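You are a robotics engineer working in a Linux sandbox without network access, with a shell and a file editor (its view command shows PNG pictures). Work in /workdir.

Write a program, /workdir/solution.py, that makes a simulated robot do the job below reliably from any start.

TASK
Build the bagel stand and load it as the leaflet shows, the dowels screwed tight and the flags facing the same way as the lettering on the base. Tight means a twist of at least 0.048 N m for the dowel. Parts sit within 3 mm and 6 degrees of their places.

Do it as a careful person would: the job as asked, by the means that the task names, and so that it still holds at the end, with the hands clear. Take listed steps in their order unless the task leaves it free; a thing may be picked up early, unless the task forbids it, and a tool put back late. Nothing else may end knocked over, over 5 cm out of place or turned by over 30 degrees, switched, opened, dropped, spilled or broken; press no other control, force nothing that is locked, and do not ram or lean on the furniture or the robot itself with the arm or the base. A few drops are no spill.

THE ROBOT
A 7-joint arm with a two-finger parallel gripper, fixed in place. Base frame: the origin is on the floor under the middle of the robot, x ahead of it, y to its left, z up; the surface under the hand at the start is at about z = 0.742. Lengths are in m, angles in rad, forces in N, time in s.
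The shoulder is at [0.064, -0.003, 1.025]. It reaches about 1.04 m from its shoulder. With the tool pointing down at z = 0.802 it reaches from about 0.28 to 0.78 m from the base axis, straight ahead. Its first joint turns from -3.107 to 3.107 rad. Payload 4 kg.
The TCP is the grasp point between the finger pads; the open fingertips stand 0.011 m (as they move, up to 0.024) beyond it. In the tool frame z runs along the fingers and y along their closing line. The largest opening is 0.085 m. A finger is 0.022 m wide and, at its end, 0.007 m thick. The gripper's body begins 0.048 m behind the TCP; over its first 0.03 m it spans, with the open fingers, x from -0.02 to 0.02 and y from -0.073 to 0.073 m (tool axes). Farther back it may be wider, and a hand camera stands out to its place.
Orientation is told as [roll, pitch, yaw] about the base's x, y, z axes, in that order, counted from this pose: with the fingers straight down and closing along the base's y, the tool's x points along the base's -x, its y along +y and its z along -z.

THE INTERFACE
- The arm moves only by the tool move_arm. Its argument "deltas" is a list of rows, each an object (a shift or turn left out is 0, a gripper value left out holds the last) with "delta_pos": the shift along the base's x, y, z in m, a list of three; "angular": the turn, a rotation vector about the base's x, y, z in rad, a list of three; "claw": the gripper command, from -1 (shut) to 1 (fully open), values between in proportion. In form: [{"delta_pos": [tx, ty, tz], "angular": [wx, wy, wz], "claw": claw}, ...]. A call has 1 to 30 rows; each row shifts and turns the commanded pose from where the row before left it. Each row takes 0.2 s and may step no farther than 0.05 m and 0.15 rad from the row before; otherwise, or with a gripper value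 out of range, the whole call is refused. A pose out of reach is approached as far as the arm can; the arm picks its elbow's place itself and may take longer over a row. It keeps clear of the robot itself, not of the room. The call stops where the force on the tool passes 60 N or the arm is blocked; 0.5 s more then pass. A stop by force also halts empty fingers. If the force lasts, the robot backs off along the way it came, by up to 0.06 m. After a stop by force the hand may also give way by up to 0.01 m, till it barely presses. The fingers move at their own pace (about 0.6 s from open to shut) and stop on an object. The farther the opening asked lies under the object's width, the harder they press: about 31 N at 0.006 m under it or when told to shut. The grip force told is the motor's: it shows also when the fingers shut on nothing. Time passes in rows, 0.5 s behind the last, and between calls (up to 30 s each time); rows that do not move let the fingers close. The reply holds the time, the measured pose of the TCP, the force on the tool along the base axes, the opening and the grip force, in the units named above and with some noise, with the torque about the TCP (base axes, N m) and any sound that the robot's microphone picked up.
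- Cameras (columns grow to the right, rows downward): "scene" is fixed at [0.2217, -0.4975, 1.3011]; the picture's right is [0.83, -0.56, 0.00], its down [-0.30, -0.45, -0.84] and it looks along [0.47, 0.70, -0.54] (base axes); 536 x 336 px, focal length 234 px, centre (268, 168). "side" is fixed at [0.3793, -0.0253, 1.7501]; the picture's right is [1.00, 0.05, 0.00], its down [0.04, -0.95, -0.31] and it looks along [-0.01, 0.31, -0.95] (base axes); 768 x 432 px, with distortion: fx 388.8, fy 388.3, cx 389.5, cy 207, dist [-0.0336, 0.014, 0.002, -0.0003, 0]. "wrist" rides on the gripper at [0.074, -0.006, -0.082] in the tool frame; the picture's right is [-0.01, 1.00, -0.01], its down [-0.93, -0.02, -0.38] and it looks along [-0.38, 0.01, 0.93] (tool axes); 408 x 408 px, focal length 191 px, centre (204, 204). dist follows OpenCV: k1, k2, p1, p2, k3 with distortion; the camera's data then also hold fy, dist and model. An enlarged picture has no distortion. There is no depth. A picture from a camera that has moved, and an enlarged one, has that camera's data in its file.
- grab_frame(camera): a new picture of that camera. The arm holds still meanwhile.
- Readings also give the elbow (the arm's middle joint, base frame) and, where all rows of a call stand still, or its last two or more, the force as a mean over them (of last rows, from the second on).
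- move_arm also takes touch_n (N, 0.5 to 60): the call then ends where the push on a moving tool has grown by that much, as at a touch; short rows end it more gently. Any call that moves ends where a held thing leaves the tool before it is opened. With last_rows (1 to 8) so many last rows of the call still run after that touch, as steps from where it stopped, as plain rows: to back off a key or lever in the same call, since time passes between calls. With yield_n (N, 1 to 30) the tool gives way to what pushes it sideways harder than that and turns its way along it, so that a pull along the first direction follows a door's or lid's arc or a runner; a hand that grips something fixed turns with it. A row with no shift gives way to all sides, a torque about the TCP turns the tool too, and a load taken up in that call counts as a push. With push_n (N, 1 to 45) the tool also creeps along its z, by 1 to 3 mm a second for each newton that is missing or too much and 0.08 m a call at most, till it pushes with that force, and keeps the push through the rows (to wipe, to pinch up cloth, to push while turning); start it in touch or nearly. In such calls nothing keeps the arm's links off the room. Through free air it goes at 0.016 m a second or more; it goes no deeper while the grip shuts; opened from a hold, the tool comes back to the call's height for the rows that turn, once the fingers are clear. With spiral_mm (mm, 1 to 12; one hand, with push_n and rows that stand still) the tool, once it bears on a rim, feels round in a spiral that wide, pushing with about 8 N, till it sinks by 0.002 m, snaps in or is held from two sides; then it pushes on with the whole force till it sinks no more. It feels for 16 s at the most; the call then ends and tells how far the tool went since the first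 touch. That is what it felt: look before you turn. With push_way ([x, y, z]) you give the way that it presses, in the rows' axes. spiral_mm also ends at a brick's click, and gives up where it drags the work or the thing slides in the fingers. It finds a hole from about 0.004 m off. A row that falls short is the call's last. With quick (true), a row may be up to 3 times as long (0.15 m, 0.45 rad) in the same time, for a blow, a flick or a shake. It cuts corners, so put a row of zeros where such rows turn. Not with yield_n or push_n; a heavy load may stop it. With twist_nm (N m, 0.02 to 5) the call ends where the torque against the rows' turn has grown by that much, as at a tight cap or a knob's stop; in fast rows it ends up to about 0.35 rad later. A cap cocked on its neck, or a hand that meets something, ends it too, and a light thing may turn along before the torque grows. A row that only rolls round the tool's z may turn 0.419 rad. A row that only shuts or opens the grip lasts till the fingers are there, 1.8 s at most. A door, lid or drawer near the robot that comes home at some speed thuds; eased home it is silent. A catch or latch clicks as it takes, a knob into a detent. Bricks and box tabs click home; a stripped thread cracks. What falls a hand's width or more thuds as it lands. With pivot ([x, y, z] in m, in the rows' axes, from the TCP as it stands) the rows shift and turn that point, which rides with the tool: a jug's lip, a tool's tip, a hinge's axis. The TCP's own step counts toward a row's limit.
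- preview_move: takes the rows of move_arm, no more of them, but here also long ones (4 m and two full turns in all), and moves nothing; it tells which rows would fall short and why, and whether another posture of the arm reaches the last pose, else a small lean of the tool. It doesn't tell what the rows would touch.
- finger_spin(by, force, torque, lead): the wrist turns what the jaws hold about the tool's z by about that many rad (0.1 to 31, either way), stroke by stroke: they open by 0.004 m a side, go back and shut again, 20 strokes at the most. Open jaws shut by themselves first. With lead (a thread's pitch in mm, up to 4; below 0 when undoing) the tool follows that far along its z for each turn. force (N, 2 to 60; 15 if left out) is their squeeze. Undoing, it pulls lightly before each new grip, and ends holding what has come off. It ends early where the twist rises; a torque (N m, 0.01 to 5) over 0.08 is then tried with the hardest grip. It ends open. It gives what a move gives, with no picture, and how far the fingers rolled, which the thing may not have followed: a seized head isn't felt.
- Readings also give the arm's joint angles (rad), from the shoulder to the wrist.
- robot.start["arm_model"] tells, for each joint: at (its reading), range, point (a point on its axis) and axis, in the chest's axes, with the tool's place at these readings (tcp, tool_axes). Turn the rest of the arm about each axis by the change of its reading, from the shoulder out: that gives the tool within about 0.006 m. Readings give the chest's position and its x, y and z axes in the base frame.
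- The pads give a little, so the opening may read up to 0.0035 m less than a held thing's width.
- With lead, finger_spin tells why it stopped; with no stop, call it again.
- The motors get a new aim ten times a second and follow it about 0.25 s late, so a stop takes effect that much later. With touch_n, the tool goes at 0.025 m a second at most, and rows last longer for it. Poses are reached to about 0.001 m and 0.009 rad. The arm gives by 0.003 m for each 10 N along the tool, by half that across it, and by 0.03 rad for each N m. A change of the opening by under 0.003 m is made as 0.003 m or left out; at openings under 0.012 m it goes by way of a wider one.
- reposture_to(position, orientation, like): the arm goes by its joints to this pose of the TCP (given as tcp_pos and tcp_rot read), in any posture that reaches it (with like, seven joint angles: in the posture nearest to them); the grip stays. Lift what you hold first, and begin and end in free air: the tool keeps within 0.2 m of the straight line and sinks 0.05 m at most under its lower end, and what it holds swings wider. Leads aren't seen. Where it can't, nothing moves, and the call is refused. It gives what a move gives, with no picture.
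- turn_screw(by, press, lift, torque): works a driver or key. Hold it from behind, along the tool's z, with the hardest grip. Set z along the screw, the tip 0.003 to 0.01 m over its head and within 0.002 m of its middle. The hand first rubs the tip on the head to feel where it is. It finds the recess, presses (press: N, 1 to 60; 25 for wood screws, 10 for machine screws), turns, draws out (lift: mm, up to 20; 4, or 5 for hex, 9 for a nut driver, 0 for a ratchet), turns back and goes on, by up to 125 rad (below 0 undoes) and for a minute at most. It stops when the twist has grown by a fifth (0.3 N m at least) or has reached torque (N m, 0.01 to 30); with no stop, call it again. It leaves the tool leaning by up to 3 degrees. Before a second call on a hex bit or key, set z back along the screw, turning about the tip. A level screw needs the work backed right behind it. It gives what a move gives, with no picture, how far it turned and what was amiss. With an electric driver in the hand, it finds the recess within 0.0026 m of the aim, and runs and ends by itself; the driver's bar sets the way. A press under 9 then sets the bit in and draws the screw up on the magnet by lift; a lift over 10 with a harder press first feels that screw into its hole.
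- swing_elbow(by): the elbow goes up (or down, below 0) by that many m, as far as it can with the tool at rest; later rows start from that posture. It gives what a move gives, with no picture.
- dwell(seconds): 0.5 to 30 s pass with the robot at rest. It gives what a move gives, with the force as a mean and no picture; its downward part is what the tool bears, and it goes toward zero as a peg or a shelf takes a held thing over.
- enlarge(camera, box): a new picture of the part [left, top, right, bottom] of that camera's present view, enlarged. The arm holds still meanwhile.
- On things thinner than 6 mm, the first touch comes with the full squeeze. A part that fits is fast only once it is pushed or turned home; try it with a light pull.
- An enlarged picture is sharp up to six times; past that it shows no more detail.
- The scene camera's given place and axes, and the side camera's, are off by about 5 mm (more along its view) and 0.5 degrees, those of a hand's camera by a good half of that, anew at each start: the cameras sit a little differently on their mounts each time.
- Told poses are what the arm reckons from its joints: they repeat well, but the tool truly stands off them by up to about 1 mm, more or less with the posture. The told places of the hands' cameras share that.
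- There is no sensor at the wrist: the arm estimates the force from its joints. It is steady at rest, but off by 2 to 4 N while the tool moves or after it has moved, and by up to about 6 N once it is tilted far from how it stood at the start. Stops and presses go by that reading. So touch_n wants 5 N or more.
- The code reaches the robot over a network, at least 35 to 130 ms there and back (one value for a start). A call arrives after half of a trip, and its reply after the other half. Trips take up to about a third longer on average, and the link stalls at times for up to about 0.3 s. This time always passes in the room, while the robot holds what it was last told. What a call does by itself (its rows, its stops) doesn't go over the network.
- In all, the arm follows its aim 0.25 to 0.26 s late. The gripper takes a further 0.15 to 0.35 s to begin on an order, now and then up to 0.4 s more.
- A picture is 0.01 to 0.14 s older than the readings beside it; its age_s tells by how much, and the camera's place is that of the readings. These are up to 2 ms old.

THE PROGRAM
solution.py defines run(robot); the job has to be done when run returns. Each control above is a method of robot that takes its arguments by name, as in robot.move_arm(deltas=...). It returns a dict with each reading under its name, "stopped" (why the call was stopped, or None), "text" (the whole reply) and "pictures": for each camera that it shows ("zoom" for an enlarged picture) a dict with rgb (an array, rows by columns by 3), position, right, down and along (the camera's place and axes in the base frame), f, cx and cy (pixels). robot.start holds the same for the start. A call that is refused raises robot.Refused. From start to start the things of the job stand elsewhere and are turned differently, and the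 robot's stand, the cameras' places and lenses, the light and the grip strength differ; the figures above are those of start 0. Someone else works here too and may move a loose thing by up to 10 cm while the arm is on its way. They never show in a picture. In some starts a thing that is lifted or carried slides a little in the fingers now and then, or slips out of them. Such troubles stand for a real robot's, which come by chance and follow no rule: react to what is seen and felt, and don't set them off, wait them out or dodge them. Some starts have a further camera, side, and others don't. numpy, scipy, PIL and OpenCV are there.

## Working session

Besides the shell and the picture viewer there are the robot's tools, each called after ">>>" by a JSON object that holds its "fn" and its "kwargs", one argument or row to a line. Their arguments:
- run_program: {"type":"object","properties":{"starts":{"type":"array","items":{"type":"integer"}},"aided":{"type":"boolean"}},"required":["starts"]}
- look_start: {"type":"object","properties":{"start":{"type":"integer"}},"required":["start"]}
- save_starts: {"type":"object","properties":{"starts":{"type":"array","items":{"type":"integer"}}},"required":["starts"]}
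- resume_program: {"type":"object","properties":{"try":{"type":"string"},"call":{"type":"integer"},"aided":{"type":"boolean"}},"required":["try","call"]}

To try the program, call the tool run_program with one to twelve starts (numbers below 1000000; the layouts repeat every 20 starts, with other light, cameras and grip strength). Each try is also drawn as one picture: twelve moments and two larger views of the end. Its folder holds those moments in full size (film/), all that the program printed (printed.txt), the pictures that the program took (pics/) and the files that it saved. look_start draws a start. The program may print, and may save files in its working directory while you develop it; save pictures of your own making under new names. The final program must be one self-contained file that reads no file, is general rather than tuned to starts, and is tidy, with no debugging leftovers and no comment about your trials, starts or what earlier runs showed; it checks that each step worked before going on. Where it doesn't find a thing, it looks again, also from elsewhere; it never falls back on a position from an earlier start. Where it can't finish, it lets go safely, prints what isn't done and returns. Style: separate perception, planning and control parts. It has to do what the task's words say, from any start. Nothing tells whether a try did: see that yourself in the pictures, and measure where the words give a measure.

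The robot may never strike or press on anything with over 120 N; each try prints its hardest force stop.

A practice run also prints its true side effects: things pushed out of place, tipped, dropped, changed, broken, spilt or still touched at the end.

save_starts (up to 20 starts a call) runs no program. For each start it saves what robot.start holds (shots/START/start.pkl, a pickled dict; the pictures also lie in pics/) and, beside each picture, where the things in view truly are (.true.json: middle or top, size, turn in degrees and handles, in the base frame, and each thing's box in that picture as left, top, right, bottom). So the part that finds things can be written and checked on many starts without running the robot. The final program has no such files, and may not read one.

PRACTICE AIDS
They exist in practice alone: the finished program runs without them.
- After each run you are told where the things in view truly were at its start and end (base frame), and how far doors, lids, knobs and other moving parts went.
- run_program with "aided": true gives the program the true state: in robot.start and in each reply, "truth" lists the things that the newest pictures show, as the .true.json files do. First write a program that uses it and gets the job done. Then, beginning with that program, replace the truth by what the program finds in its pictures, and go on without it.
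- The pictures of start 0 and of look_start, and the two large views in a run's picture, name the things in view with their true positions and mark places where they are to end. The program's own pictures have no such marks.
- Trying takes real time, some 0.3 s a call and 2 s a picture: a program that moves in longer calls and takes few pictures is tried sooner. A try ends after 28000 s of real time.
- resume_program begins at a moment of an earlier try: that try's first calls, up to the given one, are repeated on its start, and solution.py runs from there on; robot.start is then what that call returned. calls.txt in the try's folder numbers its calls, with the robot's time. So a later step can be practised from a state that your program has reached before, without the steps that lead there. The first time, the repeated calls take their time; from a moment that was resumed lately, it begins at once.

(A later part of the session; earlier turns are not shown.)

```bash
cd /workdir && cat src/3_planning.py
```

```text
# ======================================================================== planning

BAGEL_COUNTS = dict(golden=3, brown=2, lime=3)
LEAST_GAP, EASY_GAP, TRAVEL_GAP, TRAVEL_HEIGHT = 0.0012, 0.015, 0.025, 0.14
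FINGERTIP_GAP, APPROACH = 0.0022, 0.05
MOST_ROLL = 2.3


@dataclass(frozen=True)
class Step:
    """A part to go on a post, with the nominal height of its origin over the base's top."""
    kind: str
    colour: str
    post: int
    height: float

    def __str__(self):
        return f"{self.colour} {self.kind} on the {('left', 'middle', 'right')[self.post]}"


def job_stages(leaflet):
    """The leaflet's numbered stages in their order, each as steps whose order is free."""
    def stage(kind, colours, height, layer=0):
        return [Step(kind, colour, post, height) for post, colour in enumerate(colours)
                if layer < BAGEL_COUNTS.get(colour, 1)]

    layers = [stage("bagel", leaflet.bagels, COLLAR_HEIGHT + (layer + 0.5) * BAGEL_HEIGHT, layer)
              for layer in range(max(BAGEL_COUNTS.values()))]
    return [stage("dowel", ["beech"] * 3, POST_HEIGHT),
            stage("collar", ["white"] * 3, COLLAR_HEIGHT / 2), *layers,
            stage("flag", leaflet.flags, POST_HEIGHT - SOCKET_DEPTH + SOCKET_HEIGHT)]


class Scene:
    """What is known to be on the table."""

    def __init__(self, base_pose, scale):
        self.scale, self.shapes = scale, kit_shapes(scale)
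        self.base = Thing("base", "wood", self.shapes["base"], base_pose)
        self.table = base_pose[2, 3] - BASE_HEIGHT * scale
        self.fixtures = [block(4, 4, 0, self.table)]
        self.cups, self.loose, self.done = [], [], []
        self.work_area = list(self.base.points[:, :2])

    def seat(self, step):
        """The part of a step, where it belongs."""
        pose = self.base.pose @ pose_of(self.scale * np.array([(step.post - 1) * PITCH, 0, step.height]))
        return Thing(step.kind, step.colour, self.shapes[step.kind], pose,
                     hidden_under=self.base.position[2] + 0.001)

    def post(self, number):
        return self.seat(Step("dowel", "beech", number, POST_HEIGHT))

    def entry(self, step):
        """Where a step's part first meets the stand: at a hole for a dowel, else at a post's top."""
        if step.kind == "dowel":
            return hole_places(self.base.pose, self.scale)[step.post]
        return self.post(step.post).position

    @property
    def fitted(self):
        return [self.seat(step) for step in self.done]

    def solids(self, but=None):
        things = [self.base] + self.fitted + self.loose
        return self.fixtures + self.cups + [solid for thing in things if thing is not but
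                                            for solid in thing.solids]

    def parts_for(self, step):
        return [thing for thing in self.loose if (thing.kind, thing.colour) == (step.kind, step.colour)]

    def note(self, found):
        """Take in newly seen loose parts; they replace what was thought to be there."""
        found = [thing for thing in best_distinct(found)
                 if all(solid.distance(thing.middle) > 0 for solid in self.fixtures + self.base.solids)]
        self.loose = found + [old for old in self.loose if not any(overlap(old, new) for new in found)]
        self.work_area += [thing.position[:2] for thing in found if thing.match > SURE_MATCH]
        for dowel in (thing for thing in found if thing.hidden_under):
            foot = np.append(apply(dowel.pose, dowel.shape.bottom * UP)[:2], self.table)
            cup = Shape([], [cylinder(CUP_RADIUS, 0, CUP_HEIGHT), cylinder(RACK_RADIUS, 0, 0.008)])
            self.cups = cup.solids_at(pose_of(foot)) + [
                old for old in self.cups if level_distance(old.pose, pose_of(foot)) > 0.02]


# ---- Ways to hold a part.

@dataclass
class Grip:
    """The tool's pose in a held part's frame, the part's width there, the opening to come with.

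    The hand may come askew, where the closing fingers turn the part into line.
    """
    hand: np.ndarray
    width: float
    opening: float
    penalty: float
    skew: float = 0.0

    def hand_at(self, part):
        return part.spun(self.skew).pose @ self.hand


def pinch(axes, height, width, depth, across=0.0):
    """The tool's pose that has a point on the part's axis at a depth behind the fingertips."""
    return pose_of(height * UP - axes @ [across, 0, finger_reach(width) - depth], axes)


def ring_grips(shape):
    """By the rim, clear of what it lies on. A leaning hand can follow it down the post."""
    width, room = 2 * shape.solids[0].half[0], shape.height / 2 - FINGERTIP_GAP
    for lean, penalty in ((0.65, 0), (0.8, 1.0), (0.3, 0.1), (0.0, 0.1)):
        across = (room / (np.sin(lean) + np.cos(lean)) - PAD_HALF_WIDTH) * min(1, lean / 0.5)
        depth = (room - (across + PAD_HALF_WIDTH) * np.sin(lean)) / np.cos(lean)
        hand = pinch(hand_axes(0, lean), 0, width, depth, across)
        yield Grip(hand, width, width + 0.014, penalty)
        yield Grip(hand, width, width + 0.008, penalty + 0.7)


def dowel_grips(shape):
    """Near the top. With little lean the camera sees the stud."""
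    width = 2 * shape.solids[0].half[0]
    for lean, penalty in ((0.25, 0), (0.0, 0.3), (0.42, 0.8), (0.6, 2.0), (0.8, 3.0)):
        yield Grip(pinch(hand_axes(0, lean), -0.016, width, 0.016), width, 0.032, penalty)


def flag_grips(shape):
    """By the plate's faces, or else by its ends."""
    length, thickness, height = 2 * shape.solids[1].half
    for lean, penalty in ((0.0, 0), (0.3, 0.1), (0.55, 0.4), (0.8, 1.0)):
        depth = 0.013 - 0.004 * lean
        by_faces = pinch(hand_axes(0, lean), 0.6 * height, thickness, depth)
        yield Grip(by_faces, thickness, 0.014, penalty + 0.7)
        for skew in (0, -0.3, 0.3, -0.6, 0.6):
            yield Grip(by_faces, thickness, 0.03, penalty + 2.5 * abs(skew), skew)
        for slant in (0, -0.25, 0.25):
            by_ends = pinch(hand_axes(np.pi / 2 + slant, lean), 0.45 * height, length, depth)
            yield Grip(by_ends, length, length + 0.018, penalty + 1.2 + 10 * abs(slant))
            yield Grip(by_ends, length, length + 0.008, penalty + 1.9 + 10 * abs(slant))


def grips_for(part):
    return dict(dowel=dowel_grips, flag=flag_grips).get(part.kind, ring_grips)(part.shape)


def look_alikes(part):
    """The part in the poses that its symmetry doesn't tell apart."""
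    return [part.spun(2 * angle) for angle in half_turn(2 if part.kind == "flag" else 24)]


def stand_off(seated, hand, entry):
    """The part's pose over and short of the point that it enters by, so that both are in view."""
    back, over = dict(dowel=(0.022, 0.015), flag=(0.036, 0.045)).get(seated.kind, (0.046, 0.015))
    heading = unit(np.cross(UP, hand[:3, 1]))
    return pose_of(entry - back * heading + (over - seated.shape.bottom) * UP, seated.pose[:3, :3])


@dataclass
class Delivery:
    """How a held part goes to its seat: its pose there, and from how high it is let go."""
    seated: Thing
    drop: float


# ---- The arm and its paths.


class Reach:
    """What the arm can reach with its elbow up, and paths that swing round its first joint."""

    def __init__(self, start):
        model = start["arm_model"]
        joints = np.array(model["point"])
        chest = pose_of(start["chest position"], np.array(start["chest axes"]).T)
        self.shoulder = apply(chest, np.append(joints[0, :2], joints[1, 2]))
        self.upper_arm, self.forearm = norm(joints[3] - joints[1]), norm(joints[5] - joints[3])
        self.hand_length = norm(np.array(model["tcp"]) - joints[5])

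    def azimuth(self, point):
        return bearing(point - self.shoulder)

    def spot(self, azimuth, radius, z):
        return np.append((self.shoulder + radius * toward(azimuth))[:2], z)

    def to_polar(self, pose):
        """Azimuth, radius, height, the two parts of the lean, and the roll about the tool."""
        azimuth = self.azimuth(pose[:3, 3])
        axes = turn(-azimuth * UP) @ pose[:3, :3]
        lean = swing(-UP, axes[:, 2])
        radius = norm((pose[:3, 3] - self.shoulder)[:2])
        return np.array([azimuth, radius, pose[2, 3], *lean[:2], bearing(turn(-lean) @ axes[:, 0])])

    def from_polar(self, polar):
        axes = turn(polar[0] * UP) @ turn([*polar[3:5], 0]) @ hand_axes(polar[5])
        return pose_of(self.spot(*polar[:3]), axes)

    def arc(self, start, goal, step, turn_step):
        """Poses from just after the start to the goal, at most those steps apart."""
        a, b = self.to_polar(start), self.to_polar(goal)
        change = b - a
        way = norm([change[0] * max(a[1], b[1]), change[1], change[2]])
        turning = abs(change[0]) + norm(change[3:])
        count = int(np.ceil(max(way / step, turning / turn_step, 1)))
        return [self.from_polar(a + change * (k + 1) / count) for k in range(count)]

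    def wrist_and_elbow(self, pose):
        wrist = pose[:3, 3] - self.hand_length * pose[:3, 2]
        line = wrist - self.shoulder
        span = min(norm(line), self.upper_arm + self.forearm)
        along = (span ** 2 + self.upper_arm ** 2 - self.forearm ** 2) / (2 * span)
        rise = np.sqrt(max(self.upper_arm ** 2 - along ** 2, 0))
        upward = np.cross(unit(line), toward(bearing(line) + np.pi / 2))
        return wrist, self.shoulder + along * unit(line) + rise * upward

    def strain(self, pose):
        """0 for an easy pose, about 1 near a joint's end, infinite for one out of reach."""
        wrist, elbow = self.wrist_and_elbow(pose)
        stretch = norm(wrist - self.shoulder) / (self.upper_arm + self.forearm)
        outward = (wrist - self.shoulder) @ toward(self.azimuth(pose[:3, 3]))
        forearm = unit(wrist - elbow) @ pose[:3, :3]
        bend, roll = np.arccos(forearm[2]), self.to_polar(pose)[5]
        last_joint = roll + wrap(bearing(forearm) - roll, np.pi) * min(1.0, bend / 0.5)
        roll = max(abs(roll), abs(last_joint))
        if not 0.38 < stretch < 0.988 or outward < 0.17 or bend > 1.9 or roll > MOST_ROLL:
            return np.inf
        return ((roll / MOST_ROLL) ** 4 + max(0, stretch - 0.95) / 0.05
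                + max(0, 0.45 - stretch) / 0.1)


def lattice(box, spacing=0.008):
    """Points all over the surface of a sheared box that is given by its eight corners."""
    cube = box.reshape(2, 2, 2, 3)
    counts = [int(norm(np.diff(cube, axis=k), axis=-1).max() / spacing) + 2 for k in range(3)]
    shares = corners(*[np.linspace(0, 1, count) for count in counts])
    shares = shares[np.any(shares % 1 == 0, axis=1)]
    weights = [np.column_stack([1 - share, share]) for share in shares.T]
    return np.einsum("na,nb,nc,abcd->nd", *weights, cube)


class Planner:
    """Weighs poses and paths of the hand against the arm's reach and the things around."""

    def __init__(self, reach, mount):
        self.reach, self.mount, self.scene = reach, mount, None
        camera = apply(mount, corners((-0.016, 0.016), (-0.016, 0.016), (-0.034, 0.002)))
        boxes = [PALM, camera, corners((-0.055, -0.032), (-0.018, 0.018), (-0.12, -0.079)),
                 corners((0.035, 0.07), (-0.006, 0.006), (-0.13, -0.108)),
                 corners((0.035, 0.08), (-0.047, 0.047), (-0.17, -0.14))]
        shell = np.vstack([*map(lattice, boxes), lathe((0.028, -0.1), (0.0375, -0.103))])
        wrist = np.outer(np.linspace(-0.135, -reach.hand_length, 10), UP)
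        self._body = np.vstack([np.column_stack([shell, np.full(len(shell), 0.004)]),
                                np.column_stack([wrist, np.linspace(0.044, 0.062, 10)])])
        self._hands = {}

    def _hand(self, opening):
        """The hand as balls: rows of x, y, z and radius."""
        key = round(opening, 3)
        if key not in self._hands:
            fingers = np.vstack([lattice(piece) for piece in finger_pieces(key)])
            margin = np.interp(finger_reach(key) - fingers[:, 2], [0.02, 0.05], [0, 0.003])
            self._hands[key] = np.vstack([np.column_stack([fingers, margin]), self._body])
        return self._hands[key]

    def gaps(self, pose, opening, solids, load=None):
        """The distance from the arm, the hand and its load to each solid, up to 0.05 m."""
        balls = self._hand(opening)
        wrist, elbow = self.reach.wrist_and_elbow(pose)
        carried = np.empty((0, 3)) if load is None else load.points[::3]
        points = np.vstack([apply(pose, balls[:, :3]), np.linspace(wrist, elbow, 8),
                            apply(pose, carried)])
        radii = np.concatenate([balls[:, 3], np.full(8, 0.06), np.zeros(len(carried))])
        gaps = np.full(len(solids), 0.05)
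        for k, solid in enumerate(solids):
            near = norm(points - solid.pose[:3, 3], axis=1) - radii < norm(solid.half) + 0.05
            if near.any():
                gaps[k] = min(0.05, np.min(solid.distance(points[near]) - radii[near]))
        return gaps

    def tightness(self, pose, opening, solids, rises=(0,)):
        """Grows as the hand comes near things or strays from the work area; infinite at a touch."""
        gaps = np.min([self.gaps(shifted(pose, rise * UP), opening, solids) for rise in rises], axis=0)
        if gaps.min() < LEAST_GAP:
            return np.inf
        points = apply(pose, self._hand(opening)[::4, :3])
        borders = ConvexHull(self.scene.work_area + [self.reach.shoulder[:2]]).equations
        outside = (points[:, :2] @ borders[:, :2].T + borders[:, 2]).max(axis=1)
        strayed = np.max(outside - 0.04 - 0.3 * (points[:, 2] - self.scene.table), initial=0)
        return 0.25 * np.sum(np.maximum(EASY_GAP / gaps - 1, 0)) + (strayed / 0.03) ** 2

    @staticmethod
    def cheapest(options, further_cost):
        """The least total cost and its choice, from (cost, choice) pairs and a dearer second cost."""
        best = np.inf, None
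        for cost, choice in sorted(options, key=lambda option: option[0]):
            if cost >= best[0]:
                break
            best = min(best, (cost + further_cost(choice), choice), key=lambda option: option[0])
        return best

    def rank(self, part):
        """Parts that are surely recognised and near come first; that frees the way to far ones."""
        return -min(part.match, SURE_MATCH), norm(part.position - self.reach.shoulder)

    def delivery(self, step, grip):
        """The cost and the best way of bringing a part that is held like this to its seat."""
        seat, solids, options = self.scene.seat(step), self.scene.solids(), []
        entry = self.scene.entry(step)
        for seated in look_alikes(seat):
            hand = seated.pose @ grip.hand
            waiting = stand_off(seated, hand, entry) @ grip.hand
            strain = max(self.reach.strain(hand), self.reach.strain(waiting))
            options += [(strain + drop / 0.02, Delivery(seated, drop))
                        for drop in (np.arange(0, 0.1, 0.006) if seat.shape.bore else [0])]

        def tightness(option):
            hand = shifted(option.seated.pose, option.drop * UP) @ grip.hand
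            return self.tightness(hand, grip.width + 0.01, solids)

        return self.cheapest(options, tightness)

    def grasp(self, part, step):
        """The best grip for a step's part, with the part turned to suit it; None if there is none."""
        solids, options, deliveries = self.scene.solids(but=part), [], {}
        for turned, grip in itertools.product(look_alikes(part), grips_for(part)):
            hand = grip.hand_at(turned)
            strain = max(self.reach.strain(hand), self.reach.strain(shifted(hand, APPROACH * UP)))
            options.append((grip.penalty + strain, (turned, grip)))

        def further_cost(option):
            turned, grip = option
            rises, key = np.linspace(0, APPROACH, 3), grip.hand.tobytes()
            cost = self.tightness(grip.hand_at(turned), grip.opening, solids, rises)
            if cost < np.inf and key not in deliveries:
                deliveries[key] = self.delivery(step, grip)[0]
            return cost + deliveries.get(key, 0)

        return self.cheapest(options, further_cost)[1]

    def raised(self, pose, z):
        """The pose lifted to a height, and drawn in or out as far as the arm needs for that."""
        lifted = shifted(pose, max(z - pose[2, 3], 0) * UP)
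        outward = toward(self.reach.azimuth(pose[:3, 3]))
        shifts = sorted(np.arange(-0.25, 0.1, 0.01), key=abs)
        options = (shifted(lifted, shift * outward) for shift in shifts)
        return next((option for option in options if self.reach.strain(option) < np.inf), lifted)

    def route(self, start, goal, opening, load=None):
        """Waypoints to the goal: up, over what is in the way, and down."""
        solids = self.scene.solids()
        ends = [self.gaps(pose, opening, solids, load) for pose in (start, goal)]
        wanted = np.minimum(np.minimum(*ends) - 0.002, TRAVEL_GAP)
        lowest = max(min(start[2, 3], goal[2, 3]), self.scene.table + TRAVEL_HEIGHT)
        routes = [[self.raised(start, z), self.raised(goal, z), goal]
                  for z in lowest + np.arange(0, 0.25, 0.03)]
        shortfalls = []
        for waypoints in routes:
            poses = [pose for leg in zip([start] + waypoints, waypoints)
                     for pose in self.reach.arc(*leg, 0.02, 0.2)]
            shortfalls.append(max(np.max(wanted - self.gaps(pose, opening, solids, load), initial=0)
                                  for pose in poses))
            if shortfalls[-1] <= 0:
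                break
        return routes[int(np.argmin(shortfalls))]

    def camera_at(self, eye, heading, pitch):
        """The tool's pose that has the camera at eye, looking down and by pitch toward heading."""
        axes = hand_axes(heading, pitch + np.arcsin(-self.mount[0, 2]))
        return pose_of(eye - axes @ self.mount[:3, 3], axes)

    def viewpoint(self, target, slant, start, opening, distance=0.3, side_cost=lambda side: 0):
        """An easy pose, near the start, from which the camera sees some points past the fingers.

        It looks at about that slant from upright; side_cost weighs the bearings to look from.
        """
        solids, middle, options = self.scene.solids(), target.mean(axis=0), []
        for side, tilt in itertools.product(2 * half_turn(16), (slant, 0.6 * slant)):
            eye = middle + distance * (np.sin(tilt) * toward(side) + np.cos(tilt) * UP)
            sight = np.linspace(target, eye, 30)
            hidden = sum(np.mean((solid.distance(sight) < 0).any(axis=0))
                         for solid in solids if solid.distance(middle) > 0.003)
            cost = side_cost(side) + 4 * hidden + 3 * (slant - tilt)
            for roll, pitch in itertools.product(np.linspace(-1.8, 1.8, 7), (-0.4, -0.1, 0.2, 0.5)):
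                pose = self.camera_at(eye, self.reach.azimuth(eye) + roll, pitch)
                x, y, z = (middle - eye) @ pose[:3, :3] @ self.mount[:3, :3]
                if abs(x) < 0.5 * z and -0.6 * z < y < 0.05 * z:
                    change = pose - start
                    way = 2 * norm(change[:3, 3]) + 0.3 * norm(change[:3, :3])
                    options.append((cost + way + self.reach.strain(pose), pose))
        return self.cheapest(options, lambda pose: np.sum(
            0.05 / np.maximum(self.gaps(pose, opening, solids), 1e-9) - 1)
            + self.tightness(pose, opening, solids))[1]
```

```bash
cd /workdir && cat src/4_control.py; cat dev/harness.py; cat dev/mk.sh dev/lg.sh
```

```text
# ========================================================================= control

DOWN_AXES = np.diag([-1.0, 1.0, -1.0])
TABLE_GUESS = 0.742
ATTEMPTS = 6
TIGHTENING_TORQUE = 0.07
SOFT_GRIP, SOFT_GRIP_RANGE, BAGEL_STIFFNESS = 4.2, (3.2, 5.6), 2400
PLACE_TOLERANCE, TURN_TOLERANCE = 0.003, np.radians(6)


class Setback(Exception):
    """A step went wrong in a way that another attempt may mend."""


class Arm:
    """Moves the arm and the gripper, and keeps their latest readings."""

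    def __init__(self, robot, reach):
        self.robot, self.reach, self.state = robot, reach, robot.start

    @property
    def pose(self):
        axes = Rotation.from_euler("xyz", self.state["tcp_rot"]).as_matrix() @ DOWN_AXES
        return pose_of(self.state["tcp_pos"], axes)

    @property
    def opening(self):
        return self.state["opening"]

    @property
    def squeeze(self):
        return self.state["finger_force"]

    @property
    def force(self):
        return np.array(self.state.get("mean force", self.state["force"]))

    def is_at(self, goal, distance, angle):
        error = inverse(goal) @ self.pose
        return norm(error[:3, 3]) < distance and norm(turn_vector(error[:3, :3])) < angle

    def _follow(self, poses, **options):
        """Run through closely spaced poses. Tells whether nothing stopped the arm."""
        rows = [dict(delta_pos=(b - a)[:3, 3].tolist(),
                     angular=turn_vector(b[:3, :3] @ a[:3, :3].T).tolist())
                for a, b in zip([self.pose] + poses, poses + poses[-1:])]
        for first in range(0, len(rows), 30):
            self.state = self.robot.move_arm(deltas=rows[first:first + 30], **options)
            if self.state["stopped"]:
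                return False
        return True

    def travel(self, waypoints):
        """Go along arcs round the first joint, after unwinding a wrist that is near its end."""
        last_joint = self.state["joint angles"][-1]
        if abs(last_joint) > 2.6:
            self.slide(self.pose @ upright((0, 0, 0), last_joint - 2.0 * np.sign(last_joint)))
        legs = zip([self.pose] + waypoints, waypoints)
        return self._follow([pose for leg in legs for pose in self.reach.arc(*leg, 0.035, 0.13)])

    def slide(self, goal, step=0.02, **options):
        """Go along a straight line."""
        start = self.pose
        shift, twist = (goal - start)[:3, 3], turn_vector(goal[:3, :3] @ start[:3, :3].T)
        count = int(np.ceil(max(norm(shift) / step, norm(twist) / 0.1, 1)))
        return self._follow([pose_of(start[:3, 3] + t * shift, turn(t * twist) @ start[:3, :3])
                             for t in np.arange(1, count + 1) / count], **options)

    def settle(self, goal):
        """Take out what is left of the error after a move through free air."""
        for _ in range(2):
            if not self.is_at(goal, 0.0005, 0.005):
                self.slide(goal)

    def set_opening(self, width):
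        claw = float(np.clip(2 * width / MAX_OPENING - 1, -1, 1))
        self.state = self.robot.move_arm(deltas=[dict(claw=claw)])
        if self.state["stopped"] or abs(self.opening - width) > 0.0004:
            self.state = self.robot.move_arm(deltas=[dict(claw=claw)] * 2)

    def raise_elbow(self):
        """Bring the elbow back up where it has sunk."""
        sunk = self.reach.wrist_and_elbow(self.pose)[1][2] - self.state["elbow"][2]
        if sunk > 0.03:
            self.state = self.robot.swing_elbow(by=float(sunk - 0.003))


class Camera:
    """Takes enlarged pictures with the hand's camera and returns them as views."""

    def __init__(self, robot, arm):
        self.robot, self.arm = robot, arm
        picture = robot.grab_frame(camera="wrist")["pictures"]["wrist"]
        self.mount = inverse(arm.pose) @ told_pose(picture)
        self.f, self.size = picture["f"], min(picture["rgb"].shape[:2])
        self.centre = np.array([picture["cx"], picture["cy"]])
        self.mount_error, self.cast = np.eye(4), None

    def _enlarge(self, left, top, side):
        box = [int(left), int(top), int(left) + int(side), int(top) + int(side)]
        picture = self.robot.enlarge(camera="wrist", box=box)["pictures"]["zoom"]
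        hand = [apply(self.arm.pose, piece) for piece in finger_pieces(self.arm.opening) + [PALM]]
        cast = paper_colour(picture["rgb"]) if self.cast is None else self.cast
        return View(picture, self.mount_error, cast, hand)

    def wide(self):
        """Two views that cover what the camera sees beyond the fingers."""
        side = int(0.68 * self.size)
        return [self._enlarge(left, 0, side) for left in (0, self.size - side)]

    def close_up(self, points, margin):
        """A view that just holds these points and a margin round them."""
        local = apply(inverse(self.arm.pose @ self.mount @ self.mount_error), points).reshape(-1, 3)
        depth = np.maximum(local[:, 2:], 0.02)
        low, high = [np.clip(self.centre + self.f * pick((local[:, :2] + side) / depth, axis=0),
                             0, self.size) for pick, side in ((np.min, -margin), (np.max, margin))]
        side = np.clip(np.max(high - low), self.size / 6, 0.9 * self.size)
        return self._enlarge(*np.clip((low + high - side) / 2, 0, self.size - side), side)


class Job:
    """Finds the kit, then takes the leaflet's steps one by one and checks each."""

    def __init__(self, robot):
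        self.robot, self.reach = robot, Reach(robot.start)
        self.arm = Arm(robot, self.reach)
        self.camera = Camera(robot, self.arm)
        self.planner = Planner(self.reach, self.camera.mount)
        self.scene, self.stages = None, []
        self.load = None    # the part in the hand, in the tool frame
        self.source = None  # the tool's pose where that part was taken

    # ---- Moving and looking.

    def go(self, goal):
        """Travel through free air."""
        for _ in range(2):
            waypoints = [goal]
            if self.scene:
                waypoints = self.planner.route(self.arm.pose, goal, self.arm.opening, self.load)
            if not self.arm.travel(waypoints):
                raise Setback(f"stopped on the way: {self.arm.state['stopped']}")
            self.arm.raise_elbow()
            if self.arm.is_at(goal, 0.004, 0.03):
                return
        raise Setback("a pose is out of reach")

    def look_at(self, points, margin, slant, **options):
        """Go where the camera sees these points well, and take a view of them."""
        pose = self.planner.viewpoint(points[::len(points) // 24 + 1], slant, self.arm.pose,
                                      self.arm.opening, **options)
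        if pose is None:
            raise Setback("there is no place to look from")
        self.go(pose)
        return self.camera.close_up(points, margin)

    def look_twice(self, points, margin, slant):
        """Two views from directions well apart."""
        first = self.look_at(points, margin, slant)
        used = bearing(first.eye - points.mean(axis=0))
        return [first, self.look_at(points, margin, slant,
                                    side_cost=lambda side: 3 * abs(abs(wrap(side - used)) - 1.7))]

    def overview(self, azimuth, table, far=False):
        """Wide views from high over the near or the far part of the table."""
        radius, height, pitch = (0.68, 0.42, 0.1) if far else (0.55, 0.46, -0.25)
        self.go(self.planner.camera_at(self.reach.spot(azimuth, radius, table + height), azimuth, pitch))
        return self.camera.wide()

    # ---- Finding the kit.

    def sight_holes(self, base_pose, scale, doubt):
        sightings = []
        for number, hole in enumerate(hole_places(base_pose, scale)):
            view = self.camera.close_up(hole, doubt + 0.008)
            pixel = find_insert(view, hole, doubt)
            if pixel is not None:
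                sightings.append((view, number, pixel))
        return sightings

    def search_base(self):
        """A rough pose of the base and sightings of its three holes."""
        ahead = self.reach.azimuth(self.arm.pose[:3, 3])
        for offset in (0, -0.6, 0.6, -0.3, 0.3, -1.0, 1.0):
            views = self.overview(ahead + offset, TABLE_GUESS)
            for guess in base_candidates(views, views[0].eye, TABLE_GUESS, base_shape()):
                sightings = self.sight_holes(guess.pose, 1.0, 0.028)
                if len(sightings) == 3:
                    return guess.pose, sightings
        raise Setback("the base is nowhere to be seen")

    def measure_base(self):
        """Locate the base and calibrate the camera, by the holes as seen from several sides."""
        guess, sightings = self.search_base()
        pose, scale, _, _ = calibrate(sightings, guess)
        azimuth = self.reach.azimuth(pose[:3, 3])
        stations = ((2.0, 0, 0.18), (0, 0.5, 0.2), (-2.0, 0, 0.18), (-1.0, 0.3, 0.22), (1.0, 0.3, 0.22))
        for count, (roll, lean, height) in enumerate(stations, 1):
            self.go(pose_of(pose[:3, 3] + height * UP - 0.08 * lean * toward(azimuth + roll),
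                            hand_axes(azimuth + roll, lean)))
            sightings += self.sight_holes(pose, scale, 0.018)
            pose, scale, self.camera.mount_error, miss = calibrate(sightings, guess)
            if count >= 3 and len(sightings) >= 11:
                break
        if miss > 0.0015:
            raise Setback("the views of the base's holes disagree")
        self.scene = self.planner.scene = Scene(pose, scale)

    def find_parts(self, views, middle, radius):
        scene = self.scene
        chart = TableMap([view.without(scene.fitted) for view in views], middle, radius)
        return [thing for part in kit_parts(scene.shapes)
                for thing in find_standing(chart, part, scene.table)]

    def survey(self, shift=0.0):
        """Look over the whole table and note the loose parts anew. Returns the views."""
        scene, views = self.scene, []
        azimuth = self.reach.azimuth(scene.base.position) + shift
        for offset, far in ((-0.55, False), (-0.3, True), (0.3, True), (0.55, False), (0, False)):
            views += self.overview(azimuth + offset, scene.table, far)
        if self.camera.cast is None:
            self.camera.cast = np.median([view.cast for view in views], axis=0)
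            for view in views:
                view.cast = self.camera.cast
        scene.loose = []
        scene.note(self.find_parts(views, scene.base.position, 0.6))
        return views

    def read_leaflet(self):
        for shift in (0, 0.15, -0.15):
            readings = [leaflet for view in self.survey(shift)
                        for leaflet in read_leaflets(view, self.scene.table)]
            if readings:
                leaflet = max(readings, key=lambda leaflet: leaflet.match)
                self.scene.fixtures += leaflet.board
                return leaflet
        raise Setback("the leaflet is nowhere to be seen")

    def find_front(self):
        """Turn the base's frame so that the lettered side is its front."""
        base, scores = self.scene.base, {}
        for side in (1, -1):
            face, outward = side_face(base, side), bearing(side * base.pose[:3, 1])
            view = self.look_at(face[::23, ::20].reshape(-1, 3), 0.012, 0.55, distance=0.36,
                                side_cost=lambda bearing: 4 * abs(wrap(bearing - outward)))
            scores[side] = lettering_score(view, face)
        if scores[1] > scores[-1]:
            self.scene.base = base.spun(np.pi)

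    # ---- Taking a part.

    def choose(self, steps):
        """One of these steps, a part for it that was freshly looked at, its grip, and the views."""
        scene = self.scene
        needed = {part: step for step in reversed(steps) for part in scene.parts_for(step)}
        for known in sorted(needed, key=self.planner.rank):
            if known.kind == "dowel":
                views = self.look_twice(known.points, 0.05, 0.6)
            else:
                views = [self.look_at(known.points, 0.1, 0.25, distance=0.33)]
            found = self.find_parts(views, known.middle, 0.16)
            scene.loose = [old for old in scene.loose if not overlap(old, known)]
            scene.note(found)
            step = needed[known]
            for part in [part for part in scene.parts_for(step) if overlap(part, known)]:
                scene.work_area.append(part.position[:2])
                plan = self.planner.grasp(part, step)
                if plan:
                    return step, *plan, views
        raise Setback("no such part is found within the hand's reach")

    def squeeze_softly(self, width):
        """Close on soft food step by step, till the grip carries it and no further."""
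        opening = 1.025 * width - 0.002
        for _ in range(6):
            self.arm.set_opening(opening)
            if SOFT_GRIP_RANGE[0] < self.arm.squeeze < SOFT_GRIP_RANGE[1]:
                return
            opening -= (SOFT_GRIP - self.arm.squeeze) / BAGEL_STIFFNESS
            self.arm.set_opening(opening + 0.006)

    def holds(self, grip):
        return self.arm.squeeze > 1.5 and abs(self.arm.opening - grip.width) < 0.0025 + 0.1 * grip.width

    def take(self, part, grip, views):
        """Look once more from just over the part, then grasp and lift it."""
        arm = self.arm
        arm.set_opening(grip.opening)
        self.go(shifted(grip.hand_at(part), APPROACH * UP))
        self.scene.loose = [other for other in self.scene.loose if not overlap(other, part)]
        close = self.camera.close_up(part.points, 0.012)
        part = fit(part, [close] + views * (part.kind == "dowel"), RESTING_SLACK[part.kind] / 2)
        if match_of(part, [close]) < 0.4:
            raise Setback("the part is no longer where it was")
        self.source = grip.hand_at(part)
        arm.slide(shifted(self.source, 0.8 * APPROACH * UP))
        arm.slide(self.source, 0.004, touch_n=7)
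        if not arm.is_at(self.source, 0.003, 0.03):
            raise Setback("the fingers met something on their way down")
        if part.kind == "bagel":
            self.squeeze_softly(grip.width)
        else:
            arm.set_opening(grip.width - 0.005 if grip.width > 0.02 else 0)
        self.load = replace(part, pose=inverse(grip.hand), hidden_under=0.0)
        if not (self.holds(grip) and arm.slide(shifted(arm.pose, APPROACH * UP), 0.01)
                and self.holds(grip)):
            raise Setback("the part isn't in the hand")

    # ---- Putting it in place.

    def measure_load(self, view):
        """Correct the held part's pose in the hand from a view of it."""
        hand = self.arm.pose
        held, across = self.load.at(hand @ self.load.pose), hand[:3, 1]
        spread = np.zeros((6, 5))
        spread[:3, :3] = np.column_stack([0.002 * np.cross(UP, across), 0.001 * across, 0.0015 * UP])
        spread[3:, 3:] = np.column_stack([0.015 * across, 0.03 * (held.kind == "flag") * UP])
        seen = fit(held, [view], spread)
        if seen.match > 0.35:
            self.load = seen.at(inverse(hand) @ seen.pose)

    def sight_entry(self, step, view):
        """Where the view shows the hole or the post's top that the step's part goes to."""
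        entry = self.scene.entry(step)
        if step.kind == "dowel":
            pixel = find_insert(view, entry, 0.008)
            return None if pixel is None else view.on_level(pixel, entry[2])
        top = replace(self.scene.post(step.post), hidden_under=entry[2] - 0.025)
        seen = fit(top, [view.without([self.load.at(self.arm.pose @ self.load.pose)])], slack(0.0015))
        return seen.position if seen.match > 0.45 else None

    def put(self, step, grip):
        """Bring the held part over its place, line it up by sight, lower it and let go."""
        arm, entry = self.arm, self.scene.entry(step)
        delivery = self.planner.delivery(step, grip)[1]
        seated = delivery.seated
        self.go(stand_off(seated, seated.pose @ grip.hand, entry) @ inverse(self.load.pose))
        view = self.camera.close_up(np.vstack([apply(arm.pose, self.load.points), entry]), 0.014)
        self.measure_load(view)
        seen = self.sight_entry(step, view)
        if seen is None:
            raise Setback("the stand isn't where it was")
        home = shifted(seated.pose, seen - entry) @ inverse(self.load.pose)
        depth = entry[2] - seated.points[:, 2].min()
        home = self.thread_on(step, home, depth)
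        if seated.shape.bore:
            arm.slide(shifted(home, (delivery.drop + 0.0025) * UP), 0.005, touch_n=9)
        self.let_go(max(grip.width + 0.009, 0.026))
        arm.slide(shifted(arm.pose, max(home[2, 3] + depth + 0.02 - arm.pose[2, 3], APPROACH) * UP))

    def thread_on(self, step, home, depth):
        """Lower the part till it has entered, feeling round if it sits on the rim.

        Home is the tool's pose with the part in its seat, which lies that deep past the entry.
        Returns that pose as it was found to be.
        """
        arm = self.arm
        aim, enough = dict(dowel=(0.0085, 0.005), flag=(depth + 0.001, depth - 0.005)).get(
            step.kind, (0.018, 0.014))
        sideways, ahead = home[:3, 1], np.cross(UP, home[:3, 1])
        for a, b in ((0, 0), (1, 0), (-1, 0), (0, 1), (0, -1), (2, 0), (-2, 0), (3, 0), (-3, 0)):
            tried = shifted(home, 0.0025 * (a * ahead + b * sideways))
            over = shifted(tried, (depth + 0.006) * UP)
            if not arm.slide(over):
                break
            arm.settle(over)
            arm.slide(shifted(tried, (depth - aim) * UP), 0.0015, touch_n=6)
            if tried[2, 3] + depth - arm.pose[2, 3] > enough:
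                return tried
            arm.slide(over)
        raise Setback("the part doesn't go on")

    def let_go(self, opening):
        self.arm.set_opening(opening)
        self.load = None

    def tighten(self, step):
        """Grasp the dowel that stands in its hole from straight above, and screw it tight."""
        arm, post = self.arm, self.scene.post(step.post)
        axes = hand_axes(self.reach.azimuth(post.position))
        hand = pose_of(post.position + (THREAD_TRAVEL - 0.01) * UP, axes)
        arm.set_opening(0.036)
        arm.slide(shifted(hand, APPROACH * UP))
        arm.settle(shifted(hand, APPROACH * UP))
        self.camera.close_up(post.points, 0.015)
        if not arm.slide(hand, 0.005, touch_n=7):
            raise Setback("the fingers met something on their way down")
        stops = 0
        for _ in range(6):
            arm.state = self.robot.finger_spin(by=28, force=15, torque=TIGHTENING_TORQUE,
                                               lead=THREAD_LEAD_MM)
            stops = stops + 1 if "torque asked" in (arm.state["stopped"] or "") else 0
            if stops == 2:
                break
        arm.set_opening(0.03)
        arm.slide(shifted(arm.pose, APPROACH * UP))
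        if stops < 2:
            raise Setback("the dowel doesn't come tight")

    def inspect(self, step):
        """The step's part as two views show it on the stand."""
        seat = self.scene.seat(step)
        views = self.look_twice(seat.points, 0.02, 0.6)
        if seat.shape.bore:
            views = [view.without([self.scene.post(step.post)]) for view in views]
        return fit(seat, views, slack(0.002, 0.003, 0.03, 0.08 * (step.kind == "flag")))

    def do(self, steps):
        step, part, grip, views = self.choose(steps)
        self.take(part, grip, views)
        self.put(step, grip)
        if step.kind == "dowel":
            self.tighten(step)
        self.scene.done.append(step)
        self.inspect(step)

    def prepare(self):
        self.measure_base()
        self.stages = job_stages(self.read_leaflet())
        self.find_front()

    def build(self):
        for stage in self.stages:
            while steps := [step for step in stage if step not in self.scene.done]:
                self.do(steps)


def run(robot):
    job = Job(robot)
    job.prepare()
    job.build()


# ---- dev harness
import pickle, time, inspect, sys, traceback, zlib, base64
LOG=[]; EXTRA={}; FITS=[]; NOTES=[]; CALLS=[0]; JOB=[]; OUT=open('log.txt','w'); STATES={}
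np.set_printoptions(precision=4,suppress=True,linewidth=200)
def log(*a): print('[%d]'%CALLS[0],*a,file=OUT,flush=True)
def note(*a): log('NOTE',*a); NOTES.append('[%d] '%CALLS[0]+' '.join(map(str,a)))
def where(n=3):
    f=sys._getframe(2); o=[]
    while f:
        nm=f.f_code.co_name
        if nm in Job.__dict__ and nm not in('look_at','look_twice','do','build','prepare','go'): o.append(nm)
        f=f.f_back
    return '<'.join(o[:n])
class Spy:
    def __init__(s,r): s.r=r; s.start=r.start; s.Refused=r.Refused; s.truth=r.start.get('truth')
    def __getattr__(s,n):
        def call(**k):
            CALLS[0]+=1; o=getattr(s.r,n)(**k); s.truth=o.get('truth')
            if 'tcp_pos' in o:
                short=[x for x in o if 'reach' in x]; snd=[(x,o[x]) for x in o if 'sound' in x or 'heard' in x]
                log(n,where(1),len(k.get('deltas',[])),{a:b for a,b in k.items() if a!='deltas'} or '','t%.0f'%o['clock'],np.array(o['tcp_pos']),'F',np.round(o['force'],1),'op %.4f %.1fN'%(o['opening'],o['finger_force']),'q',np.round(o['joint angles'],1),o['stopped'] or '',short or '',snd or '',o.get('fingers rolled',''))
                if short or snd or (o['stopped'] and n!='finger_spin' and where(1)!='thread_on'): note(where(1),(o['stopped'] or '')[:40],short and 'SHORT' or '',snd or '')
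            return o
        return call
_enl=Camera._enlarge
def _enlarge(self,*a):
    v=_enl(self,*a); v.index=len(LOG)
    LOG.append(dict(v.picture,tag=where(1),H=self.arm.pose,opening=self.arm.opening,me=self.mount_error,cast=v.cast,truth=self.robot.truth,call=CALLS[0]))
    log('pic',v.index,where(1)); return v
Camera._enlarge=_enlarge
_fit=fit
def fit(g,views,spread):
    t=_fit(g,views,spread); w=where(1)
    if w!='find_parts':
        FITS.append(dict(tag=w,kind=g.kind,colour=g.colour,guess=g.pose,pose=t.pose,match=t.match,hid=g.hidden_under,views=[v.index for v in views],spread=spread,call=CALLS[0]))
        log('fit',w,g.kind,g.colour,'m %.2f'%t.match,'d',((t.position-g.position)*1e3).round(1),'rot',np.degrees(turn_vector(t.pose[:3,:3]@g.pose[:3,:3].T)).round(1),t.position)
    return t
def traced(name):
    f=getattr(Job,name)
    def g(self,*a,**k):
        try: r=f(self,*a,**k)
        except Setback as e:
            if not hasattr(e,'seen'): e.seen=1; note('SETBACK',name,e)
            raise
        if name=='choose': log('CHOSE',r[0],r[1].position,'m %.2f'%r[1].match,'lean %.2f w %.3f op %.3f skew %.1f'%(angle_between(r[2].hand[:3,2],-UP),r[2].width,r[2].opening,r[2].skew))
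        if name=='survey': log('LOOSE',[(t.colour,round(t.match,2)) for t in self.scene.loose])
        if name=='sight_entry': log('entry',None if r is None else ((r-self.scene.entry(a[0]))*1e3).round(1))
        if name in('prepare','do'):
            sc=self.scene; STATES[CALLS[0]]=dict(pose=sc.base.pose,scale=sc.scale,me=self.camera.mount_error,cast=self.camera.cast,stages=[[tuple(vars(s).values()) for s in st] for st in self.stages],done=[tuple(vars(s).values()) for s in sc.done],
                loose=[(t.kind,t.colour,t.pose,t.match,t.hidden_under) for t in sc.loose],fix=[tuple(vars(s).values()) for s in sc.fixtures],cups=[tuple(vars(s).values()) for s in sc.cups],area=list(sc.work_area)); log('STATE saved',len(sc.done))
        return r
    setattr(Job,name,g)
for _n in [n for n,f in Job.__dict__.items() if inspect.isfunction(f) and n[0]!='_']: traced(_n)
_init=Job.__init__
def __init(self,r): _init(self,r); JOB.append(self)
Job.__init__=__init
def restore(j,blob):
    d=pickle.loads(zlib.decompress(base64.b64decode(blob))); sc=j.scene=j.planner.scene=Scene(d['pose'],d['scale']); j.camera.mount_error=d['me']; j.camera.cast=d['cast']
    j.stages=[[Step(*s) for s in st] for st in d['stages']]; sc.done=[Step(*s) for s in d['done']]; sc.loose=[Thing(k,c,sc.shapes[k],p,m,h) for k,c,p,m,h in d['loose']]
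    sc.fixtures=[Solid(*s) for s in d['fix']]; sc.cups=[Solid(*s) for s in d['cups']]; sc.work_area=d['area']
run2=run
def run(robot):
    t0=time.process_time()
    try: run2(Spy(robot))
    except Exception: note('CRASH',traceback.format_exc()[-500:])
    finally:
        j=JOB[-1]
        if j.scene: EXTRA.update(pose=j.scene.base.pose,scale=j.scene.scale,table=j.scene.table,seats=[(str(s),s.kind,s.colour,j.scene.seat(s).pose) for st in j.stages for s in st])
        EXTRA.update(me=j.camera.mount_error,mount=j.camera.mount,start={k:v for k,v in robot.start.items() if k!='pictures'},fits=FITS,states=STATES,notes=NOTES)
        pickle.dump(LOG,open('d.pkl','wb')); pickle.dump(EXTRA,open('x.pkl','wb'))
        print('done',len(j.scene.done) if j.scene else None,'cpu %.0f'%(time.process_time()-t0),'; '.join(NOTES)[-900:])
#!/bin/sh
cd /workdir; cat src/[1-4]_*.py dev/harness.py "$@" > solution.py; python3 -c "import ast;ast.parse(open('solution.py').read())"
#!/bin/sh
# compact log: run pattern
grep -E "$2" /workdir/runs/$1/log.txt | sed -E 's/ q \[[^]]*\]//; s/move_arm //; s/\[ +/[/g; s/ +\]/]/g; s/  +/ /g; s/\{.by.: 28[^}]*\}//; s/the twist at the wrist rose to the/TW/' | cut -c1-${3:-150}
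```

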